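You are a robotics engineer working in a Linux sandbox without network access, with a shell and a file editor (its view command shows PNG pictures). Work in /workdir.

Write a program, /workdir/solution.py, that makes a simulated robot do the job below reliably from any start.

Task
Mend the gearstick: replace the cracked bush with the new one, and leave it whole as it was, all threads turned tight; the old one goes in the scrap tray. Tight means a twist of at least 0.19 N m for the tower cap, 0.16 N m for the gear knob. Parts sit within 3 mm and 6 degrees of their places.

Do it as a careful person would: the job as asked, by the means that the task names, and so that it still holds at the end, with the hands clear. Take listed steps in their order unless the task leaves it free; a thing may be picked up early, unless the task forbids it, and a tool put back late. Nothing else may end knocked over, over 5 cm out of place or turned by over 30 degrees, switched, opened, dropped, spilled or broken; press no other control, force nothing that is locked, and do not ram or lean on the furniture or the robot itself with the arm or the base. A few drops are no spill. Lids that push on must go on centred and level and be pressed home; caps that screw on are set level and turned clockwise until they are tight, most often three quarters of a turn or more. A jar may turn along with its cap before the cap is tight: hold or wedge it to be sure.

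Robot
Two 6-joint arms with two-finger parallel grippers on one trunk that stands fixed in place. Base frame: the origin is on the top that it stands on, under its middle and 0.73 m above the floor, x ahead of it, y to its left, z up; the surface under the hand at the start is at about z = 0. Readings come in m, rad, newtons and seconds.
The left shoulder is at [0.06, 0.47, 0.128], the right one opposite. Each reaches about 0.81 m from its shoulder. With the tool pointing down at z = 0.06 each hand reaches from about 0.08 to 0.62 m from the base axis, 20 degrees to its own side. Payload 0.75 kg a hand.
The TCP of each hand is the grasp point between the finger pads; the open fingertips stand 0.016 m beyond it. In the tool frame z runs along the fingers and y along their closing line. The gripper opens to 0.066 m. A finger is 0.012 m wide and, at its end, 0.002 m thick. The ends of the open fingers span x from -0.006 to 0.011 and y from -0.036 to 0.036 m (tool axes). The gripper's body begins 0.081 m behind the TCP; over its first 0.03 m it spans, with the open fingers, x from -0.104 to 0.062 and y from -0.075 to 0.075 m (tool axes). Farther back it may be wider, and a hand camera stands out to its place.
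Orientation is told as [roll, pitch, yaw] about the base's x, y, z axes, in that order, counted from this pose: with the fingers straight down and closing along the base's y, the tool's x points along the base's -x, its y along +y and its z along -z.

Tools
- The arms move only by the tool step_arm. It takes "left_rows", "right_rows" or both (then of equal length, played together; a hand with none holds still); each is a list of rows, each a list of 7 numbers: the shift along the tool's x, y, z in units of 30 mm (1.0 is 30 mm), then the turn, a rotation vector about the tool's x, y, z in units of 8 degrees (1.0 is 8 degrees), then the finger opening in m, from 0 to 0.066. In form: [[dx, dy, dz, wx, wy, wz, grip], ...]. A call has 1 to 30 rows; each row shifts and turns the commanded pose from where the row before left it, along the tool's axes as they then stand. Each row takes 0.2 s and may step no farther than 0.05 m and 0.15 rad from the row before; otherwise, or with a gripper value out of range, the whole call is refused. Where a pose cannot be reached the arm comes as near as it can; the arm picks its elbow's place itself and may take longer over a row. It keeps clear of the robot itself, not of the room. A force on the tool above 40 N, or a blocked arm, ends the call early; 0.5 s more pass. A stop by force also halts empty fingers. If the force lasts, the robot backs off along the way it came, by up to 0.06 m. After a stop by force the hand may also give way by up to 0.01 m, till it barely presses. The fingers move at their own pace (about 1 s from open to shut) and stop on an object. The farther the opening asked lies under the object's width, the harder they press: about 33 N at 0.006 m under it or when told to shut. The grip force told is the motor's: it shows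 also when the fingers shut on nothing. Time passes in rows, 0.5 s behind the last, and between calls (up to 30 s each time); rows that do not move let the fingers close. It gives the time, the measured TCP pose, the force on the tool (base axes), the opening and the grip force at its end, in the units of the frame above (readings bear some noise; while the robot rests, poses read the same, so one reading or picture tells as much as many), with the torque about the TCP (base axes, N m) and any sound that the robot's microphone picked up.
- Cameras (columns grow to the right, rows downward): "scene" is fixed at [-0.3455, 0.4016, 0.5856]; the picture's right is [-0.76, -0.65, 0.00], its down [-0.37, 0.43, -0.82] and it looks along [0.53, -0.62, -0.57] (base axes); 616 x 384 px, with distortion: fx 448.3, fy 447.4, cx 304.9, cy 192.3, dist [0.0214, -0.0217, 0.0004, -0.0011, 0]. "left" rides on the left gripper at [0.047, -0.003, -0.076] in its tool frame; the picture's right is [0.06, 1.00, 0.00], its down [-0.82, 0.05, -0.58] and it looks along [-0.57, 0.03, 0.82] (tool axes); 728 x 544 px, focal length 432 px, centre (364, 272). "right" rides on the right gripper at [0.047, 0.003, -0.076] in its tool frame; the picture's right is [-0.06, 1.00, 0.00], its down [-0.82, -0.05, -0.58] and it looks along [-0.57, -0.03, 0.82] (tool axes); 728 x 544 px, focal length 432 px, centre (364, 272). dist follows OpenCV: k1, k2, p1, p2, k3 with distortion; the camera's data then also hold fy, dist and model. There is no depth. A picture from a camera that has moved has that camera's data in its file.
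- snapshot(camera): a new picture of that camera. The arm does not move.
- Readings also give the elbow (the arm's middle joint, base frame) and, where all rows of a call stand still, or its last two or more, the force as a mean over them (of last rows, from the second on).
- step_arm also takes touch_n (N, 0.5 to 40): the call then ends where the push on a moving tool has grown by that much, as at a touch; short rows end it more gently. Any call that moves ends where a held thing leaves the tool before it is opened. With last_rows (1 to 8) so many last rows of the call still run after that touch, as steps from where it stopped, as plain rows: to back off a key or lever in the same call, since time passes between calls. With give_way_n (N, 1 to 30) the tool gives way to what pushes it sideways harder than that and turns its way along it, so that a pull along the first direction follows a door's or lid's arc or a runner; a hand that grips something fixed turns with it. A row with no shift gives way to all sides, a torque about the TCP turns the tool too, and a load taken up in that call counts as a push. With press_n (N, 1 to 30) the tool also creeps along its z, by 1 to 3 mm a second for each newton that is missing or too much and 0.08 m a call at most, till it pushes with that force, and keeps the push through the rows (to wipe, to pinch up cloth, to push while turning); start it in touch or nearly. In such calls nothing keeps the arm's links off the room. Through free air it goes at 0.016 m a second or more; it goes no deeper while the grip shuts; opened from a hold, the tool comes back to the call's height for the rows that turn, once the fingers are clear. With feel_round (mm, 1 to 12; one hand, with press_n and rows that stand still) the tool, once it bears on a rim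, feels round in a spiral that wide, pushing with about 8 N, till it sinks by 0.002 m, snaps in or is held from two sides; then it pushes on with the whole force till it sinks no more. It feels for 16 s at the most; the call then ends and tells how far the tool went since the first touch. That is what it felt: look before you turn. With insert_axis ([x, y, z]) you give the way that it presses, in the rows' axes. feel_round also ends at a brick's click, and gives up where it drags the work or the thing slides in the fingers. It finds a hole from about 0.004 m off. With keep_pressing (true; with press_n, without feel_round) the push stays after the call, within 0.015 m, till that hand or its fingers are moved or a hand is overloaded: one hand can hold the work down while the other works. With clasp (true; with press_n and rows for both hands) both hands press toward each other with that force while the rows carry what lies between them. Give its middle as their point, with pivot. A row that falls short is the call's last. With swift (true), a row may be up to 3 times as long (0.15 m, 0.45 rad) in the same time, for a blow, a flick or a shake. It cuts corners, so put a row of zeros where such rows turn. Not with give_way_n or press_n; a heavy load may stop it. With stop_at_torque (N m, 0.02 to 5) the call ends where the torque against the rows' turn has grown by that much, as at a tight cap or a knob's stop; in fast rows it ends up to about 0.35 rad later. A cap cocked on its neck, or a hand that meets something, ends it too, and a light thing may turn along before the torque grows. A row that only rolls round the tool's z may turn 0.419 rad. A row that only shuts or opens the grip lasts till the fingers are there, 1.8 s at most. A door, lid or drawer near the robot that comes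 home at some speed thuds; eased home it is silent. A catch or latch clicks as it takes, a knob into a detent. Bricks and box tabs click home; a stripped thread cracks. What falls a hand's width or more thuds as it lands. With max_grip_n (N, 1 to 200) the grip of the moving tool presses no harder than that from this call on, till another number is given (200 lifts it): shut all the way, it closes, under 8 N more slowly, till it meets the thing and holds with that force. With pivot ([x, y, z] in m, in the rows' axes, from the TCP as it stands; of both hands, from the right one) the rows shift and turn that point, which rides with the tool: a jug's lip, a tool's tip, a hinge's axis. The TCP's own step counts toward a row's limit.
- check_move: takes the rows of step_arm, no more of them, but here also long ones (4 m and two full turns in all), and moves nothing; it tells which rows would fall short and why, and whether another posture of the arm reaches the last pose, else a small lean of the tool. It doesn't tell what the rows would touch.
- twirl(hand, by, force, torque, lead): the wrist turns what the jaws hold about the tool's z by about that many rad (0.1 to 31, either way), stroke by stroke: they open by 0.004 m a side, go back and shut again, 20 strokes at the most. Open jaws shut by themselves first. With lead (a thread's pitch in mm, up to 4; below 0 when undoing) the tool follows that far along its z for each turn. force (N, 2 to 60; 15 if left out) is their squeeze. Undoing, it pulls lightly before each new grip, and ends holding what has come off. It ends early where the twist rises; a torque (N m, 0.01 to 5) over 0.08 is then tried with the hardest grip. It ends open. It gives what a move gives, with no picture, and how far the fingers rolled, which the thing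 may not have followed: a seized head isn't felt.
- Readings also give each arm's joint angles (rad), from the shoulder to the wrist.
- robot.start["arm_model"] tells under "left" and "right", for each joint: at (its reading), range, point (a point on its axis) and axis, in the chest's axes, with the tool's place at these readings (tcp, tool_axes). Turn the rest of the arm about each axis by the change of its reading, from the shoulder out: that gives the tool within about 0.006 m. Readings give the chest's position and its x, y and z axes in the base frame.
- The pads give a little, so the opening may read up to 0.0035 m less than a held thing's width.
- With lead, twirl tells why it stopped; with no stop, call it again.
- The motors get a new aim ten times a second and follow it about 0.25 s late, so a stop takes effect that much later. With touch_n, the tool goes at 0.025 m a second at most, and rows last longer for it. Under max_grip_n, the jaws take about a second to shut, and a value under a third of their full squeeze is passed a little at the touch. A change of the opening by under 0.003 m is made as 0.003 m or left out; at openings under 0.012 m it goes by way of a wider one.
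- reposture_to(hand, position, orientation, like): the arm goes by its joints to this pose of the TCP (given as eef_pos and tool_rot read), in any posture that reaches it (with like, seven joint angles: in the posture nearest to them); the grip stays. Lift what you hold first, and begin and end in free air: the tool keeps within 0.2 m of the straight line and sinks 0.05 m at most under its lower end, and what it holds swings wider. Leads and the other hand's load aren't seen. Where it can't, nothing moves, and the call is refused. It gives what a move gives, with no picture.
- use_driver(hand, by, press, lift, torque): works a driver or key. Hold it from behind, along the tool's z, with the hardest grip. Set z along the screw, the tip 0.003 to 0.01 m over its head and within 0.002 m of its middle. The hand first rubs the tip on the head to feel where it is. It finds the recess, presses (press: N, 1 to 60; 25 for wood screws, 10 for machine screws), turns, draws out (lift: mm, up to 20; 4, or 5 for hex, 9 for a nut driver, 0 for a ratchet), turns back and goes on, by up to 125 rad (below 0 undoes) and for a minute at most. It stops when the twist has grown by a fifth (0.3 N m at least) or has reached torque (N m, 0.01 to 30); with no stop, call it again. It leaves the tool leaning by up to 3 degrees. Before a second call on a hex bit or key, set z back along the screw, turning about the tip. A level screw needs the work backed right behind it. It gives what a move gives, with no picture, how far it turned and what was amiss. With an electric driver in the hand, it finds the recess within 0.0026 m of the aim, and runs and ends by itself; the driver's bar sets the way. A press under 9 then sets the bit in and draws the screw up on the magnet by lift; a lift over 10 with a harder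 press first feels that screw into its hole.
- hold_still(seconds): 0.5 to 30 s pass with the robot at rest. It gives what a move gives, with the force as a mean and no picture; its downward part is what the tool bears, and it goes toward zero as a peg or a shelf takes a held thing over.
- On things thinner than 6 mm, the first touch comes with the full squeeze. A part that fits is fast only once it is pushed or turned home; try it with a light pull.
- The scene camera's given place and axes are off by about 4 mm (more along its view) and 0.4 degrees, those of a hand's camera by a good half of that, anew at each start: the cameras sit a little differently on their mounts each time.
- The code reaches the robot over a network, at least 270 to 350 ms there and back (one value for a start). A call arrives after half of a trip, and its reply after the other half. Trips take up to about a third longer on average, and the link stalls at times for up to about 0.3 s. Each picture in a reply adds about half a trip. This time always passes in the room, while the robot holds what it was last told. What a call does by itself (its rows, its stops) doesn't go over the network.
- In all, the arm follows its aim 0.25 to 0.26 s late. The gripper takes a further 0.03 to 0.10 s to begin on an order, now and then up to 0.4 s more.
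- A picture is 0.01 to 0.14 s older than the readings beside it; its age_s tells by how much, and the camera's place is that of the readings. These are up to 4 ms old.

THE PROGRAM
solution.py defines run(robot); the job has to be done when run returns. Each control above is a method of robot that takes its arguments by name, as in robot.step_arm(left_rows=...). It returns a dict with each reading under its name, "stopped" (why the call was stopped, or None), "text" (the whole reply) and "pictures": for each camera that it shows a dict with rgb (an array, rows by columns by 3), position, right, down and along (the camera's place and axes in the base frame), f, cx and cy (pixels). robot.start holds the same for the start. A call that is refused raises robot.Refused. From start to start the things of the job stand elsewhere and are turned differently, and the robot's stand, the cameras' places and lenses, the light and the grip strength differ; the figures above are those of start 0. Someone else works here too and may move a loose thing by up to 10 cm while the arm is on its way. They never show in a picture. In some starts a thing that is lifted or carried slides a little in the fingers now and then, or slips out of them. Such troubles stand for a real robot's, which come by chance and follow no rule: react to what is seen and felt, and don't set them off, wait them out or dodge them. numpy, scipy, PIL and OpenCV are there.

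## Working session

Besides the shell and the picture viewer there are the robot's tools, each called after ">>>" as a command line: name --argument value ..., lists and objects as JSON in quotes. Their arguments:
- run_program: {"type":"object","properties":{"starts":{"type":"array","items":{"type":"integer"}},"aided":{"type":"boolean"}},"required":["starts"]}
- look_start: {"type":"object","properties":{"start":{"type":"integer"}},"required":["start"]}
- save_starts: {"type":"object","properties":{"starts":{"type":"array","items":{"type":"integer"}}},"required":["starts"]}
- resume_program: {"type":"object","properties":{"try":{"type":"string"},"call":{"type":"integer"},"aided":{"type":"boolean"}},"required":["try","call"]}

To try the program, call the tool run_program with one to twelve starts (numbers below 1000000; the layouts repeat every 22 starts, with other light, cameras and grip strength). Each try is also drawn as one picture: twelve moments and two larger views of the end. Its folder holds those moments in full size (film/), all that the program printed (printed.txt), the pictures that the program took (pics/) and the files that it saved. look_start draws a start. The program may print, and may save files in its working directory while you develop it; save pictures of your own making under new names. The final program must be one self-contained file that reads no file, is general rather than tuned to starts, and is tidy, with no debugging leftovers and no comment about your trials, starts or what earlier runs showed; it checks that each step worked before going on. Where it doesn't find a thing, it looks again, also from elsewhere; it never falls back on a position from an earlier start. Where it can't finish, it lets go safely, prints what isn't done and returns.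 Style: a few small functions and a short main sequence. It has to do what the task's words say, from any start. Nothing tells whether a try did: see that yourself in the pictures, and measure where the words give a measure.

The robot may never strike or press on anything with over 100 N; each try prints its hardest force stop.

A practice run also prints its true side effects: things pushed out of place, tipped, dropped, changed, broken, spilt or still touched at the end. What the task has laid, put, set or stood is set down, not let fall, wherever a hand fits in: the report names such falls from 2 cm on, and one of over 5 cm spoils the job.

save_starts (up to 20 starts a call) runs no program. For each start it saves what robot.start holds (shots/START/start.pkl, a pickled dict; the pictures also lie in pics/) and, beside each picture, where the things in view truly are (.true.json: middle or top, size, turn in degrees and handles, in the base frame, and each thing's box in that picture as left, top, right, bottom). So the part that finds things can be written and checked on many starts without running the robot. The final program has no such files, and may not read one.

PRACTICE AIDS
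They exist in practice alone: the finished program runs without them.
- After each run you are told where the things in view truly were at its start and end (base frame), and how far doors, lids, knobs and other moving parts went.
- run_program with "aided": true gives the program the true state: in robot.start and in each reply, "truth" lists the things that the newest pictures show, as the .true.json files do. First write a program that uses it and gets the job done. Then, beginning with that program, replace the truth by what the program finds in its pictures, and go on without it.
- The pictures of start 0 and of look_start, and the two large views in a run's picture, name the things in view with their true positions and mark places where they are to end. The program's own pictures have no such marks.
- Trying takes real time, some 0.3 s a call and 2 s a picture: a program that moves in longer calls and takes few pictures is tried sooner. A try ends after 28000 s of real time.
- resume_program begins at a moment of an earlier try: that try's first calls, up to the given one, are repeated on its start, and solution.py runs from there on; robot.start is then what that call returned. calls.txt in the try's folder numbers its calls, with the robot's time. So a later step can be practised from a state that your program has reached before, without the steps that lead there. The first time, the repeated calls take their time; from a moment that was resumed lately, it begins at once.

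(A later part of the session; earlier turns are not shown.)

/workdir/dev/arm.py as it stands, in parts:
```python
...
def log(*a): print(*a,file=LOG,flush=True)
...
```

```bash
cd /workdir && cat > dev/vis.py <<'E'
import cv2
import numpy as np
from scipy.spatial.transform import Rotation
FOCAL, CENTRE, SHAPE = 432.3, np.array([363.5, 271.5]), (544, 728)
def turn(v): return Rotation.from_rotvec(v).as_matrix()
def rotvec(R): return Rotation.from_matrix(R).as_rotvec()
def pose(R=np.eye(3), p=(0, 0, 0)):
    T = np.eye(4); T[:3, :3], T[:3, 3] = R, p
    return T
inv=np.linalg.inv
def apply(T, points): return points @ T[:3, :3].T + T[:3, 3]
def project(points): return points[..., :2] / np.maximum(points[..., 2:], 1e-3) * FOCAL + CENTRE
def lathe(*profile):
    a = np.linspace(0, 2 * np.pi, 48, endpoint=False)
    return np.vstack([np.c_[r * np.cos(a), r * np.sin(a), np.full(48, z)] for z, r in profile]) / 1000
def paint(mask, points, grow=0):
    hull = (cv2.convexHull(project(points).astype(np.float32)) * 8).astype(np.int32)
    cv2.fillConvexPoly(mask, hull, 1, shift=3)
    if grow: cv2.polylines(mask, [hull], True, 1, 2 * grow, shift=3)
    return mask
def outline(bodies, hidden, step=3):
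    """Visible outline points (camera frame) and outward picture normals of convex bodies, nearest body first."""
    hidden, points, normals, owner = hidden.copy(), [], [], []
    for k, body in enumerate(bodies):
        hull = body[cv2.convexHull(project(body).astype(np.float32), returnPoints=False)[:, 0]]
        hull = np.vstack([hull, hull[:1]])
        side = np.diff(project(hull), axis=0)
        length = np.r_[0, np.cumsum(np.hypot(*side.T))]
        at = np.arange(step / 2, min(length[-1], 5000), step)
        p = np.stack([np.interp(at, length, c) for c in hull.T], 1)
        n = side[np.searchsorted(length, at) - 1] @ [[0, -1], [1, 0]]
        u, v = np.round(project(p)).astype(int).T
        seen = (u > 3) & (u < SHAPE[1] - 4) & (v > 3) & (v < SHAPE[0] - 4)
        seen[seen] = hidden[v[seen], u[seen]] == 0
        points.append(p[seen]); normals.append(n[seen] / np.hypot(*n[seen].T)[:, None]); owner.append(np.full(seen.sum(),k))
        paint(hidden, body, 2)
    return np.vstack(points), np.vstack(normals), np.concatenate(owner)
def prepare(rgb): return cv2.GaussianBlur(np.sqrt(rgb.astype(np.float32)), (0, 0), 0.7)
def nearest_edges(image, pixels, normals, reach):
    """How far along each normal the strongest nearby edge lies, and its strength."""
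    t = np.arange(-reach - 1, reach + 1.1, 0.5)
    line = pixels[:, None] + t[:, None] * normals[:, None]
    along = (normals @ [[0, 1], [-1, 0]])[:, None]
    colours = sum(cv2.remap(image, (line + k * along).astype(np.float32), None, cv2.INTER_LINEAR, borderMode=cv2.BORDER_REPLICATE) for k in (-1.5, 0, 1.5)) / 3
    slope = np.linalg.norm(colours[:, 2:] - colours[:, :-2], axis=2)
    a, b, c = slope[:, :-2], slope[:, 1:-1], slope[:, 2:]
    t = t[2:-2]
    merit = np.minimum(b, 1.5) * (b >= a) * (b >= c) * np.exp(-(t / reach) ** 2)
    best = np.arange(len(b)), merit.argmax(1)
    shift = (a - c)[best] / np.minimum((a + c - 2 * b)[best], -1e-6) / 4
    return t[best[1]] + np.clip(shift, -0.25, 0.25), b[best] * (merit[best] > 0)
def fit(image, camera, bodies, guess, spread, hidden, reaches=(12, 9, 6, 4, 3, 2, 2)):
    """Pose of the bodies whose outlines best match the picture's edges; spread is the doubt about the guess."""
    T, view = guess.copy(), inv(camera)
    for reach in reaches:
        points, normals, _ = outline([apply(view @ T, b) for b in bodies], hidden)
        if len(points) < 12: return T, 0.0
        offset, strength = nearest_edges(image, project(points), normals, reach)
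        pull = np.c_[normals, -(normals * points[:, :2]).sum(1) / points[:, 2]] * FOCAL / points[:, 2:] @ view[:3, :3]
        J = np.c_[pull, np.cross(apply(camera, points) - T[:3, 3], pull)]
        back = np.r_[guess[:3, 3] - T[:3, 3], rotvec(guess[:3, :3] @ T[:3, :3].T)]
        x, stiff = np.zeros(6), np.diag(1 / np.square(spread))
        for scale in np.array([2, 1, 0.6, 0.4, 0.3, 0.25]) * reach:
            w = np.minimum(strength, 1) / (1 + ((offset - J @ x) / scale) ** 2) ** 2 / (0.5*reach)**2
            x = np.linalg.solve(J.T * w @ J + stiff, J.T * w @ offset + stiff @ back)
        T = pose(turn(x[3:]) @ T[:3, :3], T[:3, 3] + x[:3])
    fit.cov=inv(J.T * w @ J + stiff)
    return T, np.mean((abs(offset - J @ x) < 1) * np.minimum(strength / 0.5, 1))
def mount(hand):
    s=1 if hand=='left' else -1
    C=np.array([[0.06*s,0.9982,0],[-0.8165,0.049*s,-0.575],[-0.574,0.0345*s,0.818]]).T
    return pose(Rotation.from_matrix(C).as_matrix(),[0.047,-0.003*s,-0.0765])
def tool_of(s,h): return pose(Rotation.from_euler('xyz',s[h+'_tool_rot']).as_matrix()@np.diag([-1.,1,-1]),s[h+'_eef_pos'])
def overlay(rgb,camera,bodies,T,hidden,zoom=1,crop=None,col=(255,255,0)):
    p,n,_=outline([apply(inv(camera)@T,b) for b in bodies],hidden)
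    uv=project(p); im=(255*(rgb/255.)**0.7).astype(np.uint8)
    if crop:
        c=np.clip(((uv.min(0)+uv.max(0))/2-crop/2).astype(int),0,np.array(SHAPE[::-1])-crop); im=im[c[1]:c[1]+crop,c[0]:c[0]+crop]; uv=uv-c
    im=cv2.resize(im,None,fx=zoom,fy=zoom,interpolation=cv2.INTER_CUBIC)
    for u,v in (uv+.5)*zoom-.5: cv2.circle(im,(int(round(u)),int(round(v))),0 if zoom<2 else 1,col,-1)
    return im[::-1,::-1]
def sheet(ims,cols,name='pics/m1.png'):
    h=max(i.shape[0] for i in ims); w=max(i.shape[1] for i in ims)
    W=np.zeros((h*((len(ims)+cols-1)//cols),w*cols,3),np.uint8)
    for k,i in enumerate(ims): W[k//cols*h:k//cols*h+i.shape[0],k%cols*w:k%cols*w+i.shape[1]]=i
    cv2.imwrite(name,W[...,::-1])
NONE=np.zeros(SHAPE,np.uint8)
np.set_printoptions(precision=2,suppress=True,linewidth=200)
E
cat > dev/fing.py <<'E'
import sys,pickle,glob; sys.path.insert(0,'dev')
from vis import *
from scipy.optimize import least_squares
M=mount('left')
def ray(uv): return M[:3,:3]@np.r_[(np.array(uv)-CENTRE)/FOCAL,1]
def tri(a,b,dy):
    ra,rb=ray(a),ray(b); t=np.linalg.lstsq(np.c_[ra,-rb],[0,dy,0],rcond=None)[0]; return M[:3,3]+ra*t[0]
for a,b in [((514,191),(437,187)),((612,544),(496,540)),((728,265),(631,261))]:
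    print(tri(a,b,0.0178)*1e3-[0,33,0])
s=pickle.load(open('shots/3/start.pkl','rb'))
for h in('left','right'):
    pic=s['pictures'][h]; C=pose(np.array([pic['right'],pic['down'],pic['along']]).T,pic['position'])
    print((inv(tool_of(s,h))@C)[:3]*1000, pic['f'])
print([pickle.load(open(f'shots/{k}/start.pkl','rb'))['pictures']['left']['f'] for k in range(22)])
E
python3 dev/fing.py
```

```text
[ 7.21  0.99 15.28]
[-22.12   5.91 -46.63]
[  7.36  31.89 -12.39]
[[  59.14 -816.02 -574.96   46.86]
 [ 998.27   48.22   34.13   -2.92]
 [  -0.2  -576.04  817.43  -76.91]] 432.3
[[ -59.87 -815.21 -576.     47.09]
 [ 998.16  -49.27  -34.05    3.45]
 [  -0.62 -577.02  816.73  -76.13]] 432.3
[432.3, 432.3, 432.3, 432.3, 432.3, 432.3, 432.3, 432.3, 432.3, 432.3, 432.3, 432.3, 432.3, 432.3, 432.3, 432.3, 432.3, 432.3, 432.3, 432.3, 432.3, 432.3]
```

```bash
cd /workdir && cat > dev/fing.py <<'E'
import sys,pickle,glob; sys.path.insert(0,'dev')
from vis import *
from scipy.optimize import least_squares
from scipy.sparse import lil_matrix
data=[];keys=[]
for k in range(22):
    s=pickle.load(open(f'shots/{k}/start.pkl','rb'))
    for h in('left','right'):
        keys.append((k,h)); data.append((len(keys)-1,h,s[h+'_width'],s['pictures'][h]['rgb']))
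for k in(2,5,7,10):
    for s,r,h in pickle.load(open(f'runs/024_start{k}/log.pkl','rb')):
        data.append((keys.index((k,h)),h,s[h+'_width'],r['pictures'][h]['rgb']))
V=np.array([[-22.1,5.9,-46.6],[-5,1,15.3],[7,1,15.3],[7,3,15.3],[7.4,32,-12.4]])
def verts(V,w,sg): return (V/1000+[0,w/2,0])*[1,sg,1]
def camera(h,d): M=mount(h); M[:3,3]+=d[:3]/1000; M[:3,:3]=turn(np.radians(d[3:]))@M[:3,:3]; return M
def pts(V,w,h,d):
    P=[];N=[]
    for sg in(1,-1):
        v=project(apply(inv(camera(h,d)),verts(V,w,sg)))
        for i,ts in((0,np.linspace(.25,.97,24)),(1,np.linspace(.15,.85,8)),(3,np.linspace(.05,.6,16))):
            e=v[i+1]-v[i]; P.append(v[i]+ts[:,None]*e); N.append(np.tile(np.array([e[1],-e[0]])/np.hypot(*e),(len(ts),1)))
    return np.vstack(P),np.vstack(N)
D=np.zeros((len(keys),6))
ims=[prepare(d[3]) for d in data]
# coarse: grid search on darkness contrast
for k in range(len(keys)):
    g=[cv2.GaussianBlur(im.max(2),(0,0),2) for im,d in zip(ims,data) if d[0]==k and d[2]>0.06]; g=np.max(g,0)
    best=None
    for dx in np.arange(-6,6.1,1):
      for dy in np.arange(-6,6.1,1):
        for dz in np.arange(-6,6.1,1.5):
            P,N=pts(V,0.066,keys[k][1],np.array([dx,dy,dz,0,0,0]))
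            f=lambda q:cv2.remap(g,q[None].astype(np.float32),None,1,borderMode=1)[0]
            sc=np.minimum(abs(f(P+3*N)-f(P-3*N)),3).sum()
            if best is None or sc>best[0]: best=(sc,dx,dy,dz)
    D[k,:3]=best[1:]
pickle.dump((D,keys),open('/tmp/fd.pkl','wb'))
for reach in(6,4,3,2,2):
    obs=[]
    for (k,h,w,_),im in zip(data,ims):
        P,N=pts(V,w,h,D[k]); o,st=nearest_edges(im,P,N,reach)
        ok=(st>0.4)&(P>4).all(1)&(P<[723,539]).all(1)
        obs.append((P+o[:,None]*N,ok))
    def res(x):
        Vx=V.copy(); Vx+=x[:15].reshape(5,3); Dx=D+x[15:].reshape(-1,6); out=[]
        for (k,h,w,_),(Q,ok) in zip(data,obs):
            P,N=pts(Vx,w,h,Dx[k]); out.append(((Q-P)*N).sum(1)*ok)
        return np.r_[np.concatenate(out),(Dx/[2,2,2,.2,.2,.2]).ravel()*0.6,x[:15]/5]
    n=len(obs[0][1]); S=lil_matrix((n*len(data)+6*len(keys)+15,15+6*len(keys)))
    for i,d in enumerate(data): S[i*n:(i+1)*n,:15]=1; S[i*n:(i+1)*n,15+6*d[0]:21+6*d[0]]=1
    for j in range(6*len(keys)): S[n*len(data)+j,15+j]=1
    for j in range(15): S[n*len(data)+6*len(keys)+j,j]=1
    r=least_squares(res,np.zeros(S.shape[1]),jac_sparsity=S,loss='soft_l1',f_scale=0.5,max_nfev=25)
    V=V+r.x[:15].reshape(5,3); D=D+r.x[15:].reshape(-1,6)
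    e=abs(r.fun[:n*len(data)]); print(reach,np.median(e[e>0]),np.mean(e[e>0]))
print(V); print('mean',D.mean(0),'sd',D.std(0))
for k,d in zip(keys,D):
    if k[0] in(0,2,5,7,8,10): print(k,d)
pickle.dump((D,keys,V),open('/tmp/fd.pkl','wb'))
E
time python3 dev/fing.py
```

```text
6 0.10035461177010596 0.2172613265248936
4 0.08976488649095282 0.15024358628012835
3 0.08925240163787534 0.14478109633755396
2 0.09011917331882087 0.14185884227579512
2 0.08917640341130802 0.14171952824762848
[[-23.86   6.09 -46.  ]
 [ -1.69  -0.15  14.46]
 [  7.02  -0.08  14.54]
 [  8.12   2.09  14.21]
 [ 15.76  18.21 -23.33]]
mean [ 0.04  0.17 -0.16 -0.03 -0.    0.02] sd [1.73 1.36 2.03 0.2  0.1  0.18]
(0, 'left') [-1.48  2.44  2.24 -0.13  0.05  0.12]
(0, 'right') [ 2.2   1.09 -1.26  0.2  -0.    0.07]
(2, 'left') [-4.01 -3.48  1.31 -0.12  0.04 -0.19]
(2, 'right') [ 4.82  0.55 -2.54  0.36 -0.04 -0.  ]
(5, 'left') [-2.64  0.11  3.   -0.09 -0.    0.11]
(5, 'right') [ 0.77 -0.68  4.21  0.37  0.13  0.17]
(7, 'left') [-2.97  1.26  3.92 -0.22  0.02 -0.23]
(7, 'right') [ 3.72 -1.04 -2.94  0.13  0.05  0.12]
(8, 'left') [ 1.49 -1.82 -3.05 -0.18 -0.   -0.2 ]
(8, 'right') [ 0.63  0.37 -1.41 -0.07 -0.07  0.01]
(10, 'left') [ 0.26  1.53 -0.82 -0.07 -0.25  0.17]
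(10, 'right') [-0.26  0.15  0.92  0.24 -0.01 -0.04]
real	2m17.205s
user	2m30.127s
sys	0m0.897s
```

```bash
cd /workdir && cat > dev/col.py <<'E'
import sys,pickle,glob; sys.path.insert(0,'dev')
from vis import *
def logs(rgb):
    f=np.log(cv2.GaussianBlur(rgb.astype(np.float32),(0,0),1)+4)
    return np.dstack([f[...,0]-f[...,1],f[...,2]-f[...,1],f[...,1]])
def mat(c):
    m=(c[...,0]<-0.03)&(c[...,1]<-0.03)&(c[...,2]>np.log(50)); return np.median(c[m],0),m.mean()
ims=[]
for k in(2,5,7,10):
    L=pickle.load(open(f'runs/024_start{k}/log.pkl','rb'))
    print(k,[np.round(mat(logs(r['pictures'][h]['rgb']))[0],2).tolist() for s,r,h in L[:20:3]])
    ims+= [L[i][1]['pictures'][L[i][2]]['rgb'][::-1,::-1] for i in (0,2,10)]
sheet([cv2.resize(i,None,fx=.6,fy=.6,interpolation=cv2.INTER_AREA) for i in ims],3)
for k in range(22):
    s=pickle.load(open(f'shots/{k}/start.pkl','rb'))
    print(k,[mat(logs(s['pictures'][h]['rgb']))[0] for h in('scene','left','right')])
E
python3 dev/col.py
```

```text
2 [[-0.12999999523162842, -0.07999999821186066, 5.010000228881836], [-0.11999999731779099, -0.07999999821186066, 5.03000020980835], [-0.11999999731779099, -0.07000000029802322, 5.010000228881836], [-0.11999999731779099, -0.07999999821186066, 5.070000171661377], [-0.05999999865889549, -0.11999999731779099, 4.889999866485596], [-0.05999999865889549, -0.10999999940395355, 4.900000095367432], [-0.05999999865889549, -0.10999999940395355, 4.900000095367432]]
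5 [[-0.07000000029802322, -0.18000000715255737, 4.900000095367432], [-0.07999999821186066, -0.18000000715255737, 4.880000114440918], [-0.07000000029802322, -0.17000000178813934, 4.78000020980835], [-0.07999999821186066, -0.18000000715255737, 4.940000057220459], [-0.10999999940395355, -0.1899999976158142, 4.75], [-0.10999999940395355, -0.1899999976158142, 4.820000171661377], [-0.10999999940395355, -0.18000000715255737, 4.769999980926514]]
7 [[-0.1599999964237213, -0.07000000029802322, 5.130000114440918], [-0.17000000178813934, -0.07000000029802322, 5.050000190734863], [-0.1599999964237213, -0.05999999865889549, 5.079999923706055], [-0.1599999964237213, -0.07000000029802322, 5.070000171661377], [-0.10999999940395355, -0.12999999523162842, 4.940000057220459], [-0.10999999940395355, -0.12999999523162842, 4.869999885559082], [-0.10000000149011612, -0.12999999523162842, 4.949999809265137]]
10 [[-0.1599999964237213, -0.09000000357627869, 4.71999979019165], [-0.1599999964237213, -0.10000000149011612, 4.75], [-0.14000000059604645, -0.07999999821186066, 4.889999866485596], [-0.15000000596046448, -0.09000000357627869, 4.78000020980835], [-0.11999999731779099, -0.12999999523162842, 4.980000019073486], [-0.11999999731779099, -0.12999999523162842, 4.900000095367432], [-0.11999999731779099, -0.11999999731779099, 4.900000095367432]]
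0 [array([-0.1 , -0.15,  4.96], dtype=float32), array([-0.13, -0.16,  5.  ], dtype=float32), array([-0.13, -0.15,  5.07], dtype=float32)]
1 [array([-0.14, -0.1 ,  4.95], dtype=float32), array([-0.15, -0.11,  4.76], dtype=float32), array([-0.11, -0.14,  4.96], dtype=float32)]
2 [array([-0.16, -0.08,  4.86], dtype=float32), array([-0.15, -0.1 ,  4.92], dtype=float32), array([-0.06, -0.11,  5.2 ], dtype=float32)]
3 [array([-0.11, -0.19,  4.72], dtype=float32), array([-0.13, -0.15,  4.86], dtype=float32), array([-0.11, -0.17,  5.04], dtype=float32)]
4 [array([-0.1 , -0.14,  5.1 ], dtype=float32), array([-0.09, -0.16,  4.91], dtype=float32), array([-0.13, -0.14,  5.03], dtype=float32)]
5 [array([-0.11, -0.18,  4.75], dtype=float32), array([-0.09, -0.19,  4.89], dtype=float32), array([-0.11, -0.19,  4.62], dtype=float32)]
6 [array([-0.11, -0.14,  5.11], dtype=float32), array([-0.08, -0.18,  4.88], dtype=float32), array([-0.09, -0.15,  5.02], dtype=float32)]
7 [array([-0.1 , -0.14,  5.04], dtype=float32), array([-0.18, -0.08,  5.01], dtype=float32), array([-0.11, -0.13,  5.  ], dtype=float32)]
8 [array([-0.04, -0.22,  4.71], dtype=float32), array([-0.09, -0.17,  4.69], dtype=float32), array([-0.05, -0.21,  4.95], dtype=float32)]
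9 [array([-0.1 , -0.11,  5.12], dtype=float32), array([-0.08, -0.12,  5.02], dtype=float32), array([-0.08, -0.11,  5.03], dtype=float32)]
10 [array([-0.16, -0.13,  4.79], dtype=float32), array([-0.17, -0.1 ,  4.73], dtype=float32), array([-0.13, -0.13,  5.05], dtype=float32)]
11 [array([-0.07, -0.15,  4.79], dtype=float32), array([-0.08, -0.17,  4.68], dtype=float32), array([-0.06, -0.17,  4.82], dtype=float32)]
12 [array([-0.15, -0.14,  4.77], dtype=float32), array([-0.04, -0.22,  4.79], dtype=float32), array([-0.17, -0.13,  4.86], dtype=float32)]
13 [array([-0.13, -0.13,  5.09], dtype=float32), array([-0.07, -0.17,  4.97], dtype=float32), array([-0.08, -0.13,  4.89], dtype=float32)]
14 [array([-0.1 , -0.19,  4.89], dtype=float32), array([-0.08, -0.21,  4.72], dtype=float32), array([-0.16, -0.16,  4.88], dtype=float32)]
15 [array([-0.11, -0.11,  4.96], dtype=float32), array([-0.12, -0.11,  4.91], dtype=float32), array([-0.12, -0.13,  5.  ], dtype=float32)]
16 [array([-0.14, -0.1 ,  5.02], dtype=float32), array([-0.14, -0.13,  4.9 ], dtype=float32), array([-0.14, -0.1 ,  5.22], dtype=float32)]
17 [array([-0.13, -0.1 ,  5.08], dtype=float32), array([-0.05, -0.14,  5.19], dtype=float32), array([-0.12, -0.1 ,  4.97], dtype=float32)]
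18 [array([-0.12, -0.15,  4.77], dtype=float32), array([-0.18, -0.12,  4.72], dtype=float32), array([-0.16, -0.12,  4.79], dtype=float32)]
19 [array([-0.1 , -0.15,  5.05], dtype=float32), array([-0.11, -0.16,  4.95], dtype=float32), array([-0.15, -0.11,  5.12], dtype=float32)]
20 [array([-0.09, -0.18,  4.77], dtype=float32), array([-0.12, -0.13,  4.83], dtype=float32), array([-0.11, -0.19,  4.83], dtype=float32)]
21 [array([-0.12, -0.12,  4.87], dtype=float32), array([-0.07, -0.16,  5.08], dtype=float32), array([-0.1 , -0.15,  4.93], dtype=float32)]
```

View /workdir/pics/m1.png

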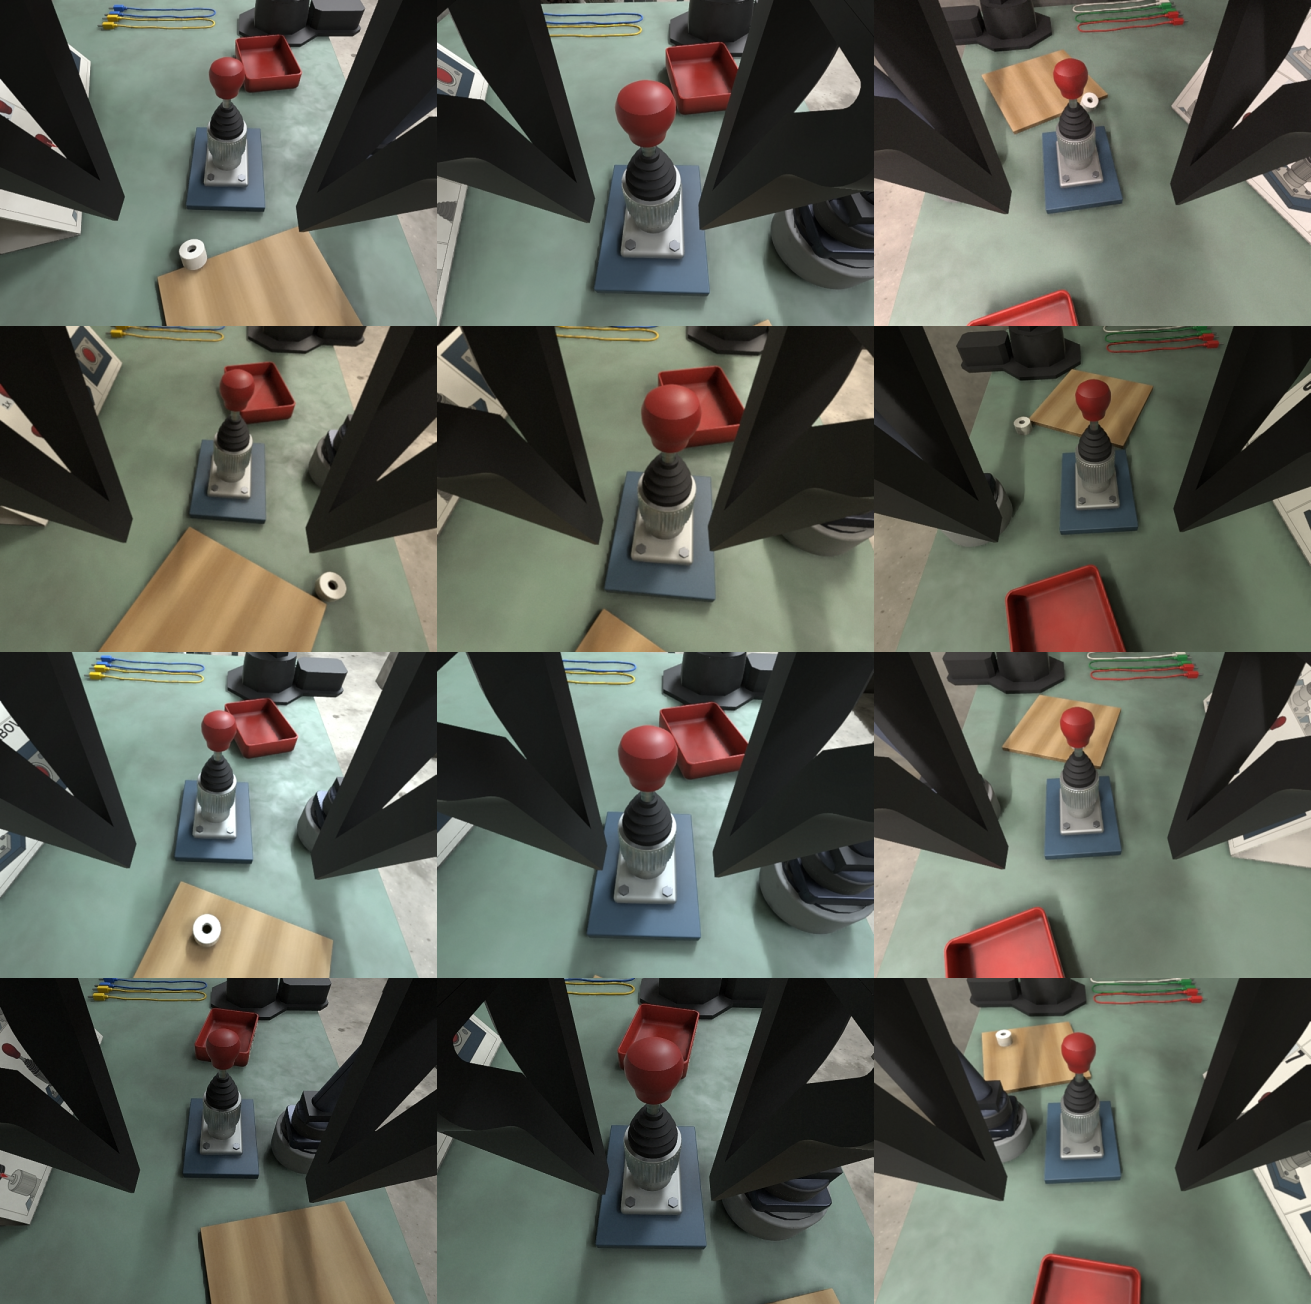

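```bash
cd /workdir; ls; ls dev runs; cat dev/arm.py; cat dev/vis.py
```

```text
__pycache__
dev
pics
runs
shots
solution.py
start0
sum.py
dev:
L
arm.py
base.py
col.py
ex1.py
ex2.py
ex3.py
exh.py
fing.py
jm.py
kin.py
lay.py
look1.py
model8.py
mont.py
plate1.py
plate2.py
plate3.py
plot.py
pr.sh
vis.py

runs:
003_start0
004_start14
005_start0
005_start8
006_start8
007_start8
008_start14
009_start2
010_start14
010_start2
011_start8
012_start8
013_start8
014_start8
015_start8
016_start8
017_start8
018_start8
019_start8
020_start8
021_start8
022_start8
023_start8
024_start1
024_start10
024_start2
024_start3
024_start5
024_start7
import numpy as np, cv2, pickle, time, sys
from scipy.spatial.transform import Rotation as Rot
R0=np.diag([-1.,1,-1])
JN=[0,1,3,4,5,6]
def turn(v): return Rot.from_rotvec(v).as_matrix()
def rotvec(R): return Rot.from_matrix(R).as_rotvec()
def rot_of(rpy): return Rot.from_euler('xyz',rpy).as_matrix()@R0
def down(yaw): return rot_of([0,0,yaw])
LOG=open('log.txt','w')
def log(*a): print(*a,file=LOG,flush=True)
np.set_printoptions(precision=1,suppress=True,linewidth=200,floatmode='fixed')
SLACK=np.array([3,9,4.5,1,0.5,3])*1e-3
SHOTS=[]; REC=[]
class Arm:
    def __init__(s,robot,h):
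        s.r=robot; s.h=h; s.read(robot.start); s.grip=max(s.width,0) if s.s[h+'_finger_force']<3 else 0.0; s.u=np.zeros(6)
        m=robot.start.get('arm_model') or MODEL
        m=m[h]
        s.at=np.array(m['at'])[JN]; s.pt=np.array(m['point'])[JN]+robot.start['chest position']; s.ax=np.array(m['axis'])[JN]
    def read(s,r):
        s.s=r; h=s.h
        s.p=np.array(r[h+'_eef_pos']); s.R=rot_of(r[h+'_tool_rot']); s.q=np.array(r[h+'_joint angles'])[JN]
        s.F=np.array(r[h+'_ft_force']); s.M=np.array(r[h+'_moment']); s.width=r[h+'_width']
    def jac(s):
        D=np.eye(3); t=np.zeros(3); cols=[]
        for a,o,dq in zip(s.ax,s.pt,s.q-s.at):
            w=D@a; c=D@o+t; cols.append(np.r_[np.cross(w,s.p-c),w])
            E=turn(w*dq); D=E@D; t=c+E@(t-c)
        return np.array(cols).T
    def show(s,tag=''):
        r=s.s;h=s.h
        skip=('stopped','clock','left_','right_','chest','left joints allow','right joints allow')
        extra=[l for l in r['text'].split('\n') if not l.startswith(skip)]
        log(tag,'t',r.get('clock'),'p',s.p*1e3,'r',np.degrees(r[h+'_tool_rot']),'F',s.F,'M',r[h+'_moment'],'w %.1f'%(s.width*1e3),r[h+'_finger_force'],'q7 %.2f'%s.q[5],r['stopped'] or '',extra or '')
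    def rows(s,rows,tag='',**kw):
        while rows:
            s.read(s.r.step_arm(**{s.h+'_rows':[[float(v) for v in r] for r in rows[:30]]},**kw)); REC.append((s.h,rows[:30],kw,s.s)); rows=rows[30:]
            if tag: s.show(tag)
            if s.s['stopped']: break
    def shift(s,d,w=np.zeros(3),step=0.03,still=0,tag='',n=1,**kw):
        "base-frame shift d and turn w"
        d=np.array(d,float); w=np.array(w,float)
        n=max(n,int(np.ceil(np.linalg.norm(d)/step)),int(np.ceil(np.linalg.norm(w)/0.13)))
        rows=[[*((turn(w*i/n)@s.R).T@d/n/0.03),*(np.degrees(s.R.T@w/n)/8),s.grip] for i in range(n)]
        s.rows(rows+[[0]*6+[s.grip]]*still,tag,**kw)
    def err(s,p,R): return np.r_[p-s.p,rotvec(R@s.R.T)]
    def go(s,p,R,tol=0.001,tries=6,step=0.03,tag='go'):
        p=np.array(p,float)
        for i in range(tries):
            e=s.err(p,R)
            if i and np.linalg.norm(e[:2])<tol and abs(e[2])<1.5*tol and np.linalg.norm(e[3:])<0.012: break
            J=s.jac(); dq=np.linalg.solve(J,e)
            want=np.where(abs(dq)>0.002,np.sign(dq)*SLACK,s.u)
            cmd=e+J@(want-s.u)
            p0,Ra=s.p,s.R
            s.shift(cmd[:3],cmd[3:],step,still=1)
            moved=-np.linalg.solve(J,s.err(p0,Ra))
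            s.u=np.where(abs(moved)>0.003,np.sign(moved)*SLACK,np.clip(want+dq-moved,-SLACK,SLACK))
            if VERB: log('   it',i,'dq',dq*1e3,'moved',moved*1e3,'err',s.err(p,R)*1e3)
            if s.s['stopped']: break
        s.show('%s n=%d e=%s'%(tag,i,s.err(p,R)[:3]*1e3))
    def jaws(s,w,force=None,tag='jaws'):
        s.grip=w
        s.rows([[0]*6+[w]],tag,**({'max_grip_n':force} if force else {}))
    def roll(s,ang,dz=0,rate=0.4,tag='roll',**kw):
        n=max(1,int(np.ceil(abs(ang)/rate)))
        s.rows([[0,0,dz/n/0.03,0,0,np.degrees(ang/n)/8,s.grip]]*n,tag+' %.2f'%ang,**kw)
    def snap(s,tag='',cam=None):
        r=s.r.snapshot(camera=cam or s.h); SHOTS.append((s.s,r,tag))
        if 'truth' in r:
            log('   truth#%d'%(len(SHOTS)-1),tag,'; '.join('%s %s y%d t%s'%(t['name'].split()[-1] if 'bush' not in t['name'] else t['name'],[round(v*1e3) for v in t.get('centre')],t.get('yaw'),t.get('tilt')) for t in r['truth'] if any(k in t['name'] for k in WATCH) and 'leaflet' not in t['name']))
        return r
def save(): pickle.dump(SHOTS,open('log.pkl','wb')); pickle.dump(REC,open('rec.pkl','wb'))
VERB=False
WATCH=['bush','gaiter','cap','knob','spring','rod']
import cv2
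import numpy as np
from scipy.spatial.transform import Rotation
FOCAL, CENTRE, SHAPE = 432.3, np.array([363.5, 271.5]), (544, 728)
def turn(v): return Rotation.from_rotvec(v).as_matrix()
def rotvec(R): return Rotation.from_matrix(R).as_rotvec()
def pose(R=np.eye(3), p=(0, 0, 0)):
    T = np.eye(4); T[:3, :3], T[:3, 3] = R, p
    return T
inv=np.linalg.inv
def apply(T, points): return points @ T[:3, :3].T + T[:3, 3]
def project(points): return points[..., :2] / np.maximum(points[..., 2:], 1e-3) * FOCAL + CENTRE
def lathe(*profile):
    a = np.linspace(0, 2 * np.pi, 48, endpoint=False)
    return np.vstack([np.c_[r * np.cos(a), r * np.sin(a), np.full(48, z)] for z, r in profile]) / 1000
def paint(mask, points, grow=0):
    hull = (cv2.convexHull(project(points).astype(np.float32)) * 8).astype(np.int32)
    cv2.fillConvexPoly(mask, hull, 1, shift=3)
    if grow: cv2.polylines(mask, [hull], True, 1, 2 * grow, shift=3)
    return mask
def outline(bodies, hidden, step=3):
    """Visible outline points (camera frame) and outward picture normals of convex bodies, nearest body first."""
    hidden, points, normals, owner = hidden.copy(), [], [], []
    for k, body in enumerate(bodies):
        hull = body[cv2.convexHull(project(body).astype(np.float32), returnPoints=False)[:, 0]]
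        hull = np.vstack([hull, hull[:1]])
        side = np.diff(project(hull), axis=0)
        length = np.r_[0, np.cumsum(np.hypot(*side.T))]
        at = np.arange(step / 2, min(length[-1], 5000), step)
        p = np.stack([np.interp(at, length, c) for c in hull.T], 1)
        n = side[np.searchsorted(length, at) - 1] @ [[0, -1], [1, 0]]
        u, v = np.round(project(p)).astype(int).T
        seen = (u > 3) & (u < SHAPE[1] - 4) & (v > 3) & (v < SHAPE[0] - 4)
        seen[seen] = hidden[v[seen], u[seen]] == 0
        points.append(p[seen]); normals.append(n[seen] / np.hypot(*n[seen].T)[:, None]); owner.append(np.full(seen.sum(),k))
        paint(hidden, body, 2)
    return np.vstack(points), np.vstack(normals), np.concatenate(owner)
def prepare(rgb): return cv2.GaussianBlur(np.sqrt(rgb.astype(np.float32)), (0, 0), 0.7)
def nearest_edges(image, pixels, normals, reach):
    """How far along each normal the strongest nearby edge lies, and its strength."""
    t = np.arange(-reach - 1, reach + 1.1, 0.5)
    line = pixels[:, None] + t[:, None] * normals[:, None]
    along = (normals @ [[0, 1], [-1, 0]])[:, None]
    colours = sum(cv2.remap(image, (line + k * along).astype(np.float32), None, cv2.INTER_LINEAR, borderMode=cv2.BORDER_REPLICATE) for k in (-1.5, 0, 1.5)) / 3
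    slope = np.linalg.norm(colours[:, 2:] - colours[:, :-2], axis=2)
    a, b, c = slope[:, :-2], slope[:, 1:-1], slope[:, 2:]
    t = t[2:-2]
    merit = np.minimum(b, 1.5) * (b >= a) * (b >= c) * np.exp(-(t / reach) ** 2)
    best = np.arange(len(b)), merit.argmax(1)
    shift = (a - c)[best] / np.minimum((a + c - 2 * b)[best], -1e-6) / 4
    return t[best[1]] + np.clip(shift, -0.25, 0.25), b[best] * (merit[best] > 0)
def fit(image, camera, bodies, guess, spread, hidden, reaches=(12, 9, 6, 4, 3, 2, 2)):
    """Pose of the bodies whose outlines best match the picture's edges; spread is the doubt about the guess."""
    T, view = guess.copy(), inv(camera)
    for reach in reaches:
        points, normals, _ = outline([apply(view @ T, b) for b in bodies], hidden)
        if len(points) < 12: return T, 0.0
        offset, strength = nearest_edges(image, project(points), normals, reach)
        pull = np.c_[normals, -(normals * points[:, :2]).sum(1) / points[:, 2]] * FOCAL / points[:, 2:] @ view[:3, :3]
        J = np.c_[pull, np.cross(apply(camera, points) - T[:3, 3], pull)]
        back = np.r_[guess[:3, 3] - T[:3, 3], rotvec(guess[:3, :3] @ T[:3, :3].T)]
        x, stiff = np.zeros(6), np.diag(1 / np.square(spread))
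        for scale in np.array([2, 1, 0.6, 0.4, 0.3, 0.25]) * reach:
            w = np.minimum(strength, 1) / (1 + ((offset - J @ x) / scale) ** 2) ** 2 / (0.5*reach)**2
            x = np.linalg.solve(J.T * w @ J + stiff, J.T * w @ offset + stiff @ back)
        T = pose(turn(x[3:]) @ T[:3, :3], T[:3, 3] + x[:3])
    fit.cov=inv(J.T * w @ J + stiff)
    return T, np.mean((abs(offset - J @ x) < 1) * np.minimum(strength / 0.5, 1))
def mount(hand):
    s=1 if hand=='left' else -1
    C=np.array([[0.06*s,0.9982,0],[-0.8165,0.049*s,-0.575],[-0.574,0.0345*s,0.818]]).T
    return pose(Rotation.from_matrix(C).as_matrix(),[0.047,-0.003*s,-0.0765])
def tool_of(s,h): return pose(Rotation.from_euler('xyz',s[h+'_tool_rot']).as_matrix()@np.diag([-1.,1,-1]),s[h+'_eef_pos'])
def overlay(rgb,camera,bodies,T,hidden,zoom=1,crop=None,col=(255,255,0)):
    p,n,_=outline([apply(inv(camera)@T,b) for b in bodies],hidden)
    uv=project(p); im=(255*(rgb/255.)**0.7).astype(np.uint8)
    if crop:
        c=np.clip(((uv.min(0)+uv.max(0))/2-crop/2).astype(int),0,np.array(SHAPE[::-1])-crop); im=im[c[1]:c[1]+crop,c[0]:c[0]+crop]; uv=uv-c
    im=cv2.resize(im,None,fx=zoom,fy=zoom,interpolation=cv2.INTER_CUBIC)
    for u,v in (uv+.5)*zoom-.5: cv2.circle(im,(int(round(u)),int(round(v))),0 if zoom<2 else 1,col,-1)
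    return im[::-1,::-1]
def sheet(ims,cols,name='pics/m1.png'):
    h=max(i.shape[0] for i in ims); w=max(i.shape[1] for i in ims)
    W=np.zeros((h*((len(ims)+cols-1)//cols),w*cols,3),np.uint8)
    for k,i in enumerate(ims): W[k//cols*h:k//cols*h+i.shape[0],k%cols*w:k%cols*w+i.shape[1]]=i
    cv2.imwrite(name,W[...,::-1])
NONE=np.zeros(SHAPE,np.uint8)
np.set_printoptions(precision=2,suppress=True,linewidth=200)
```

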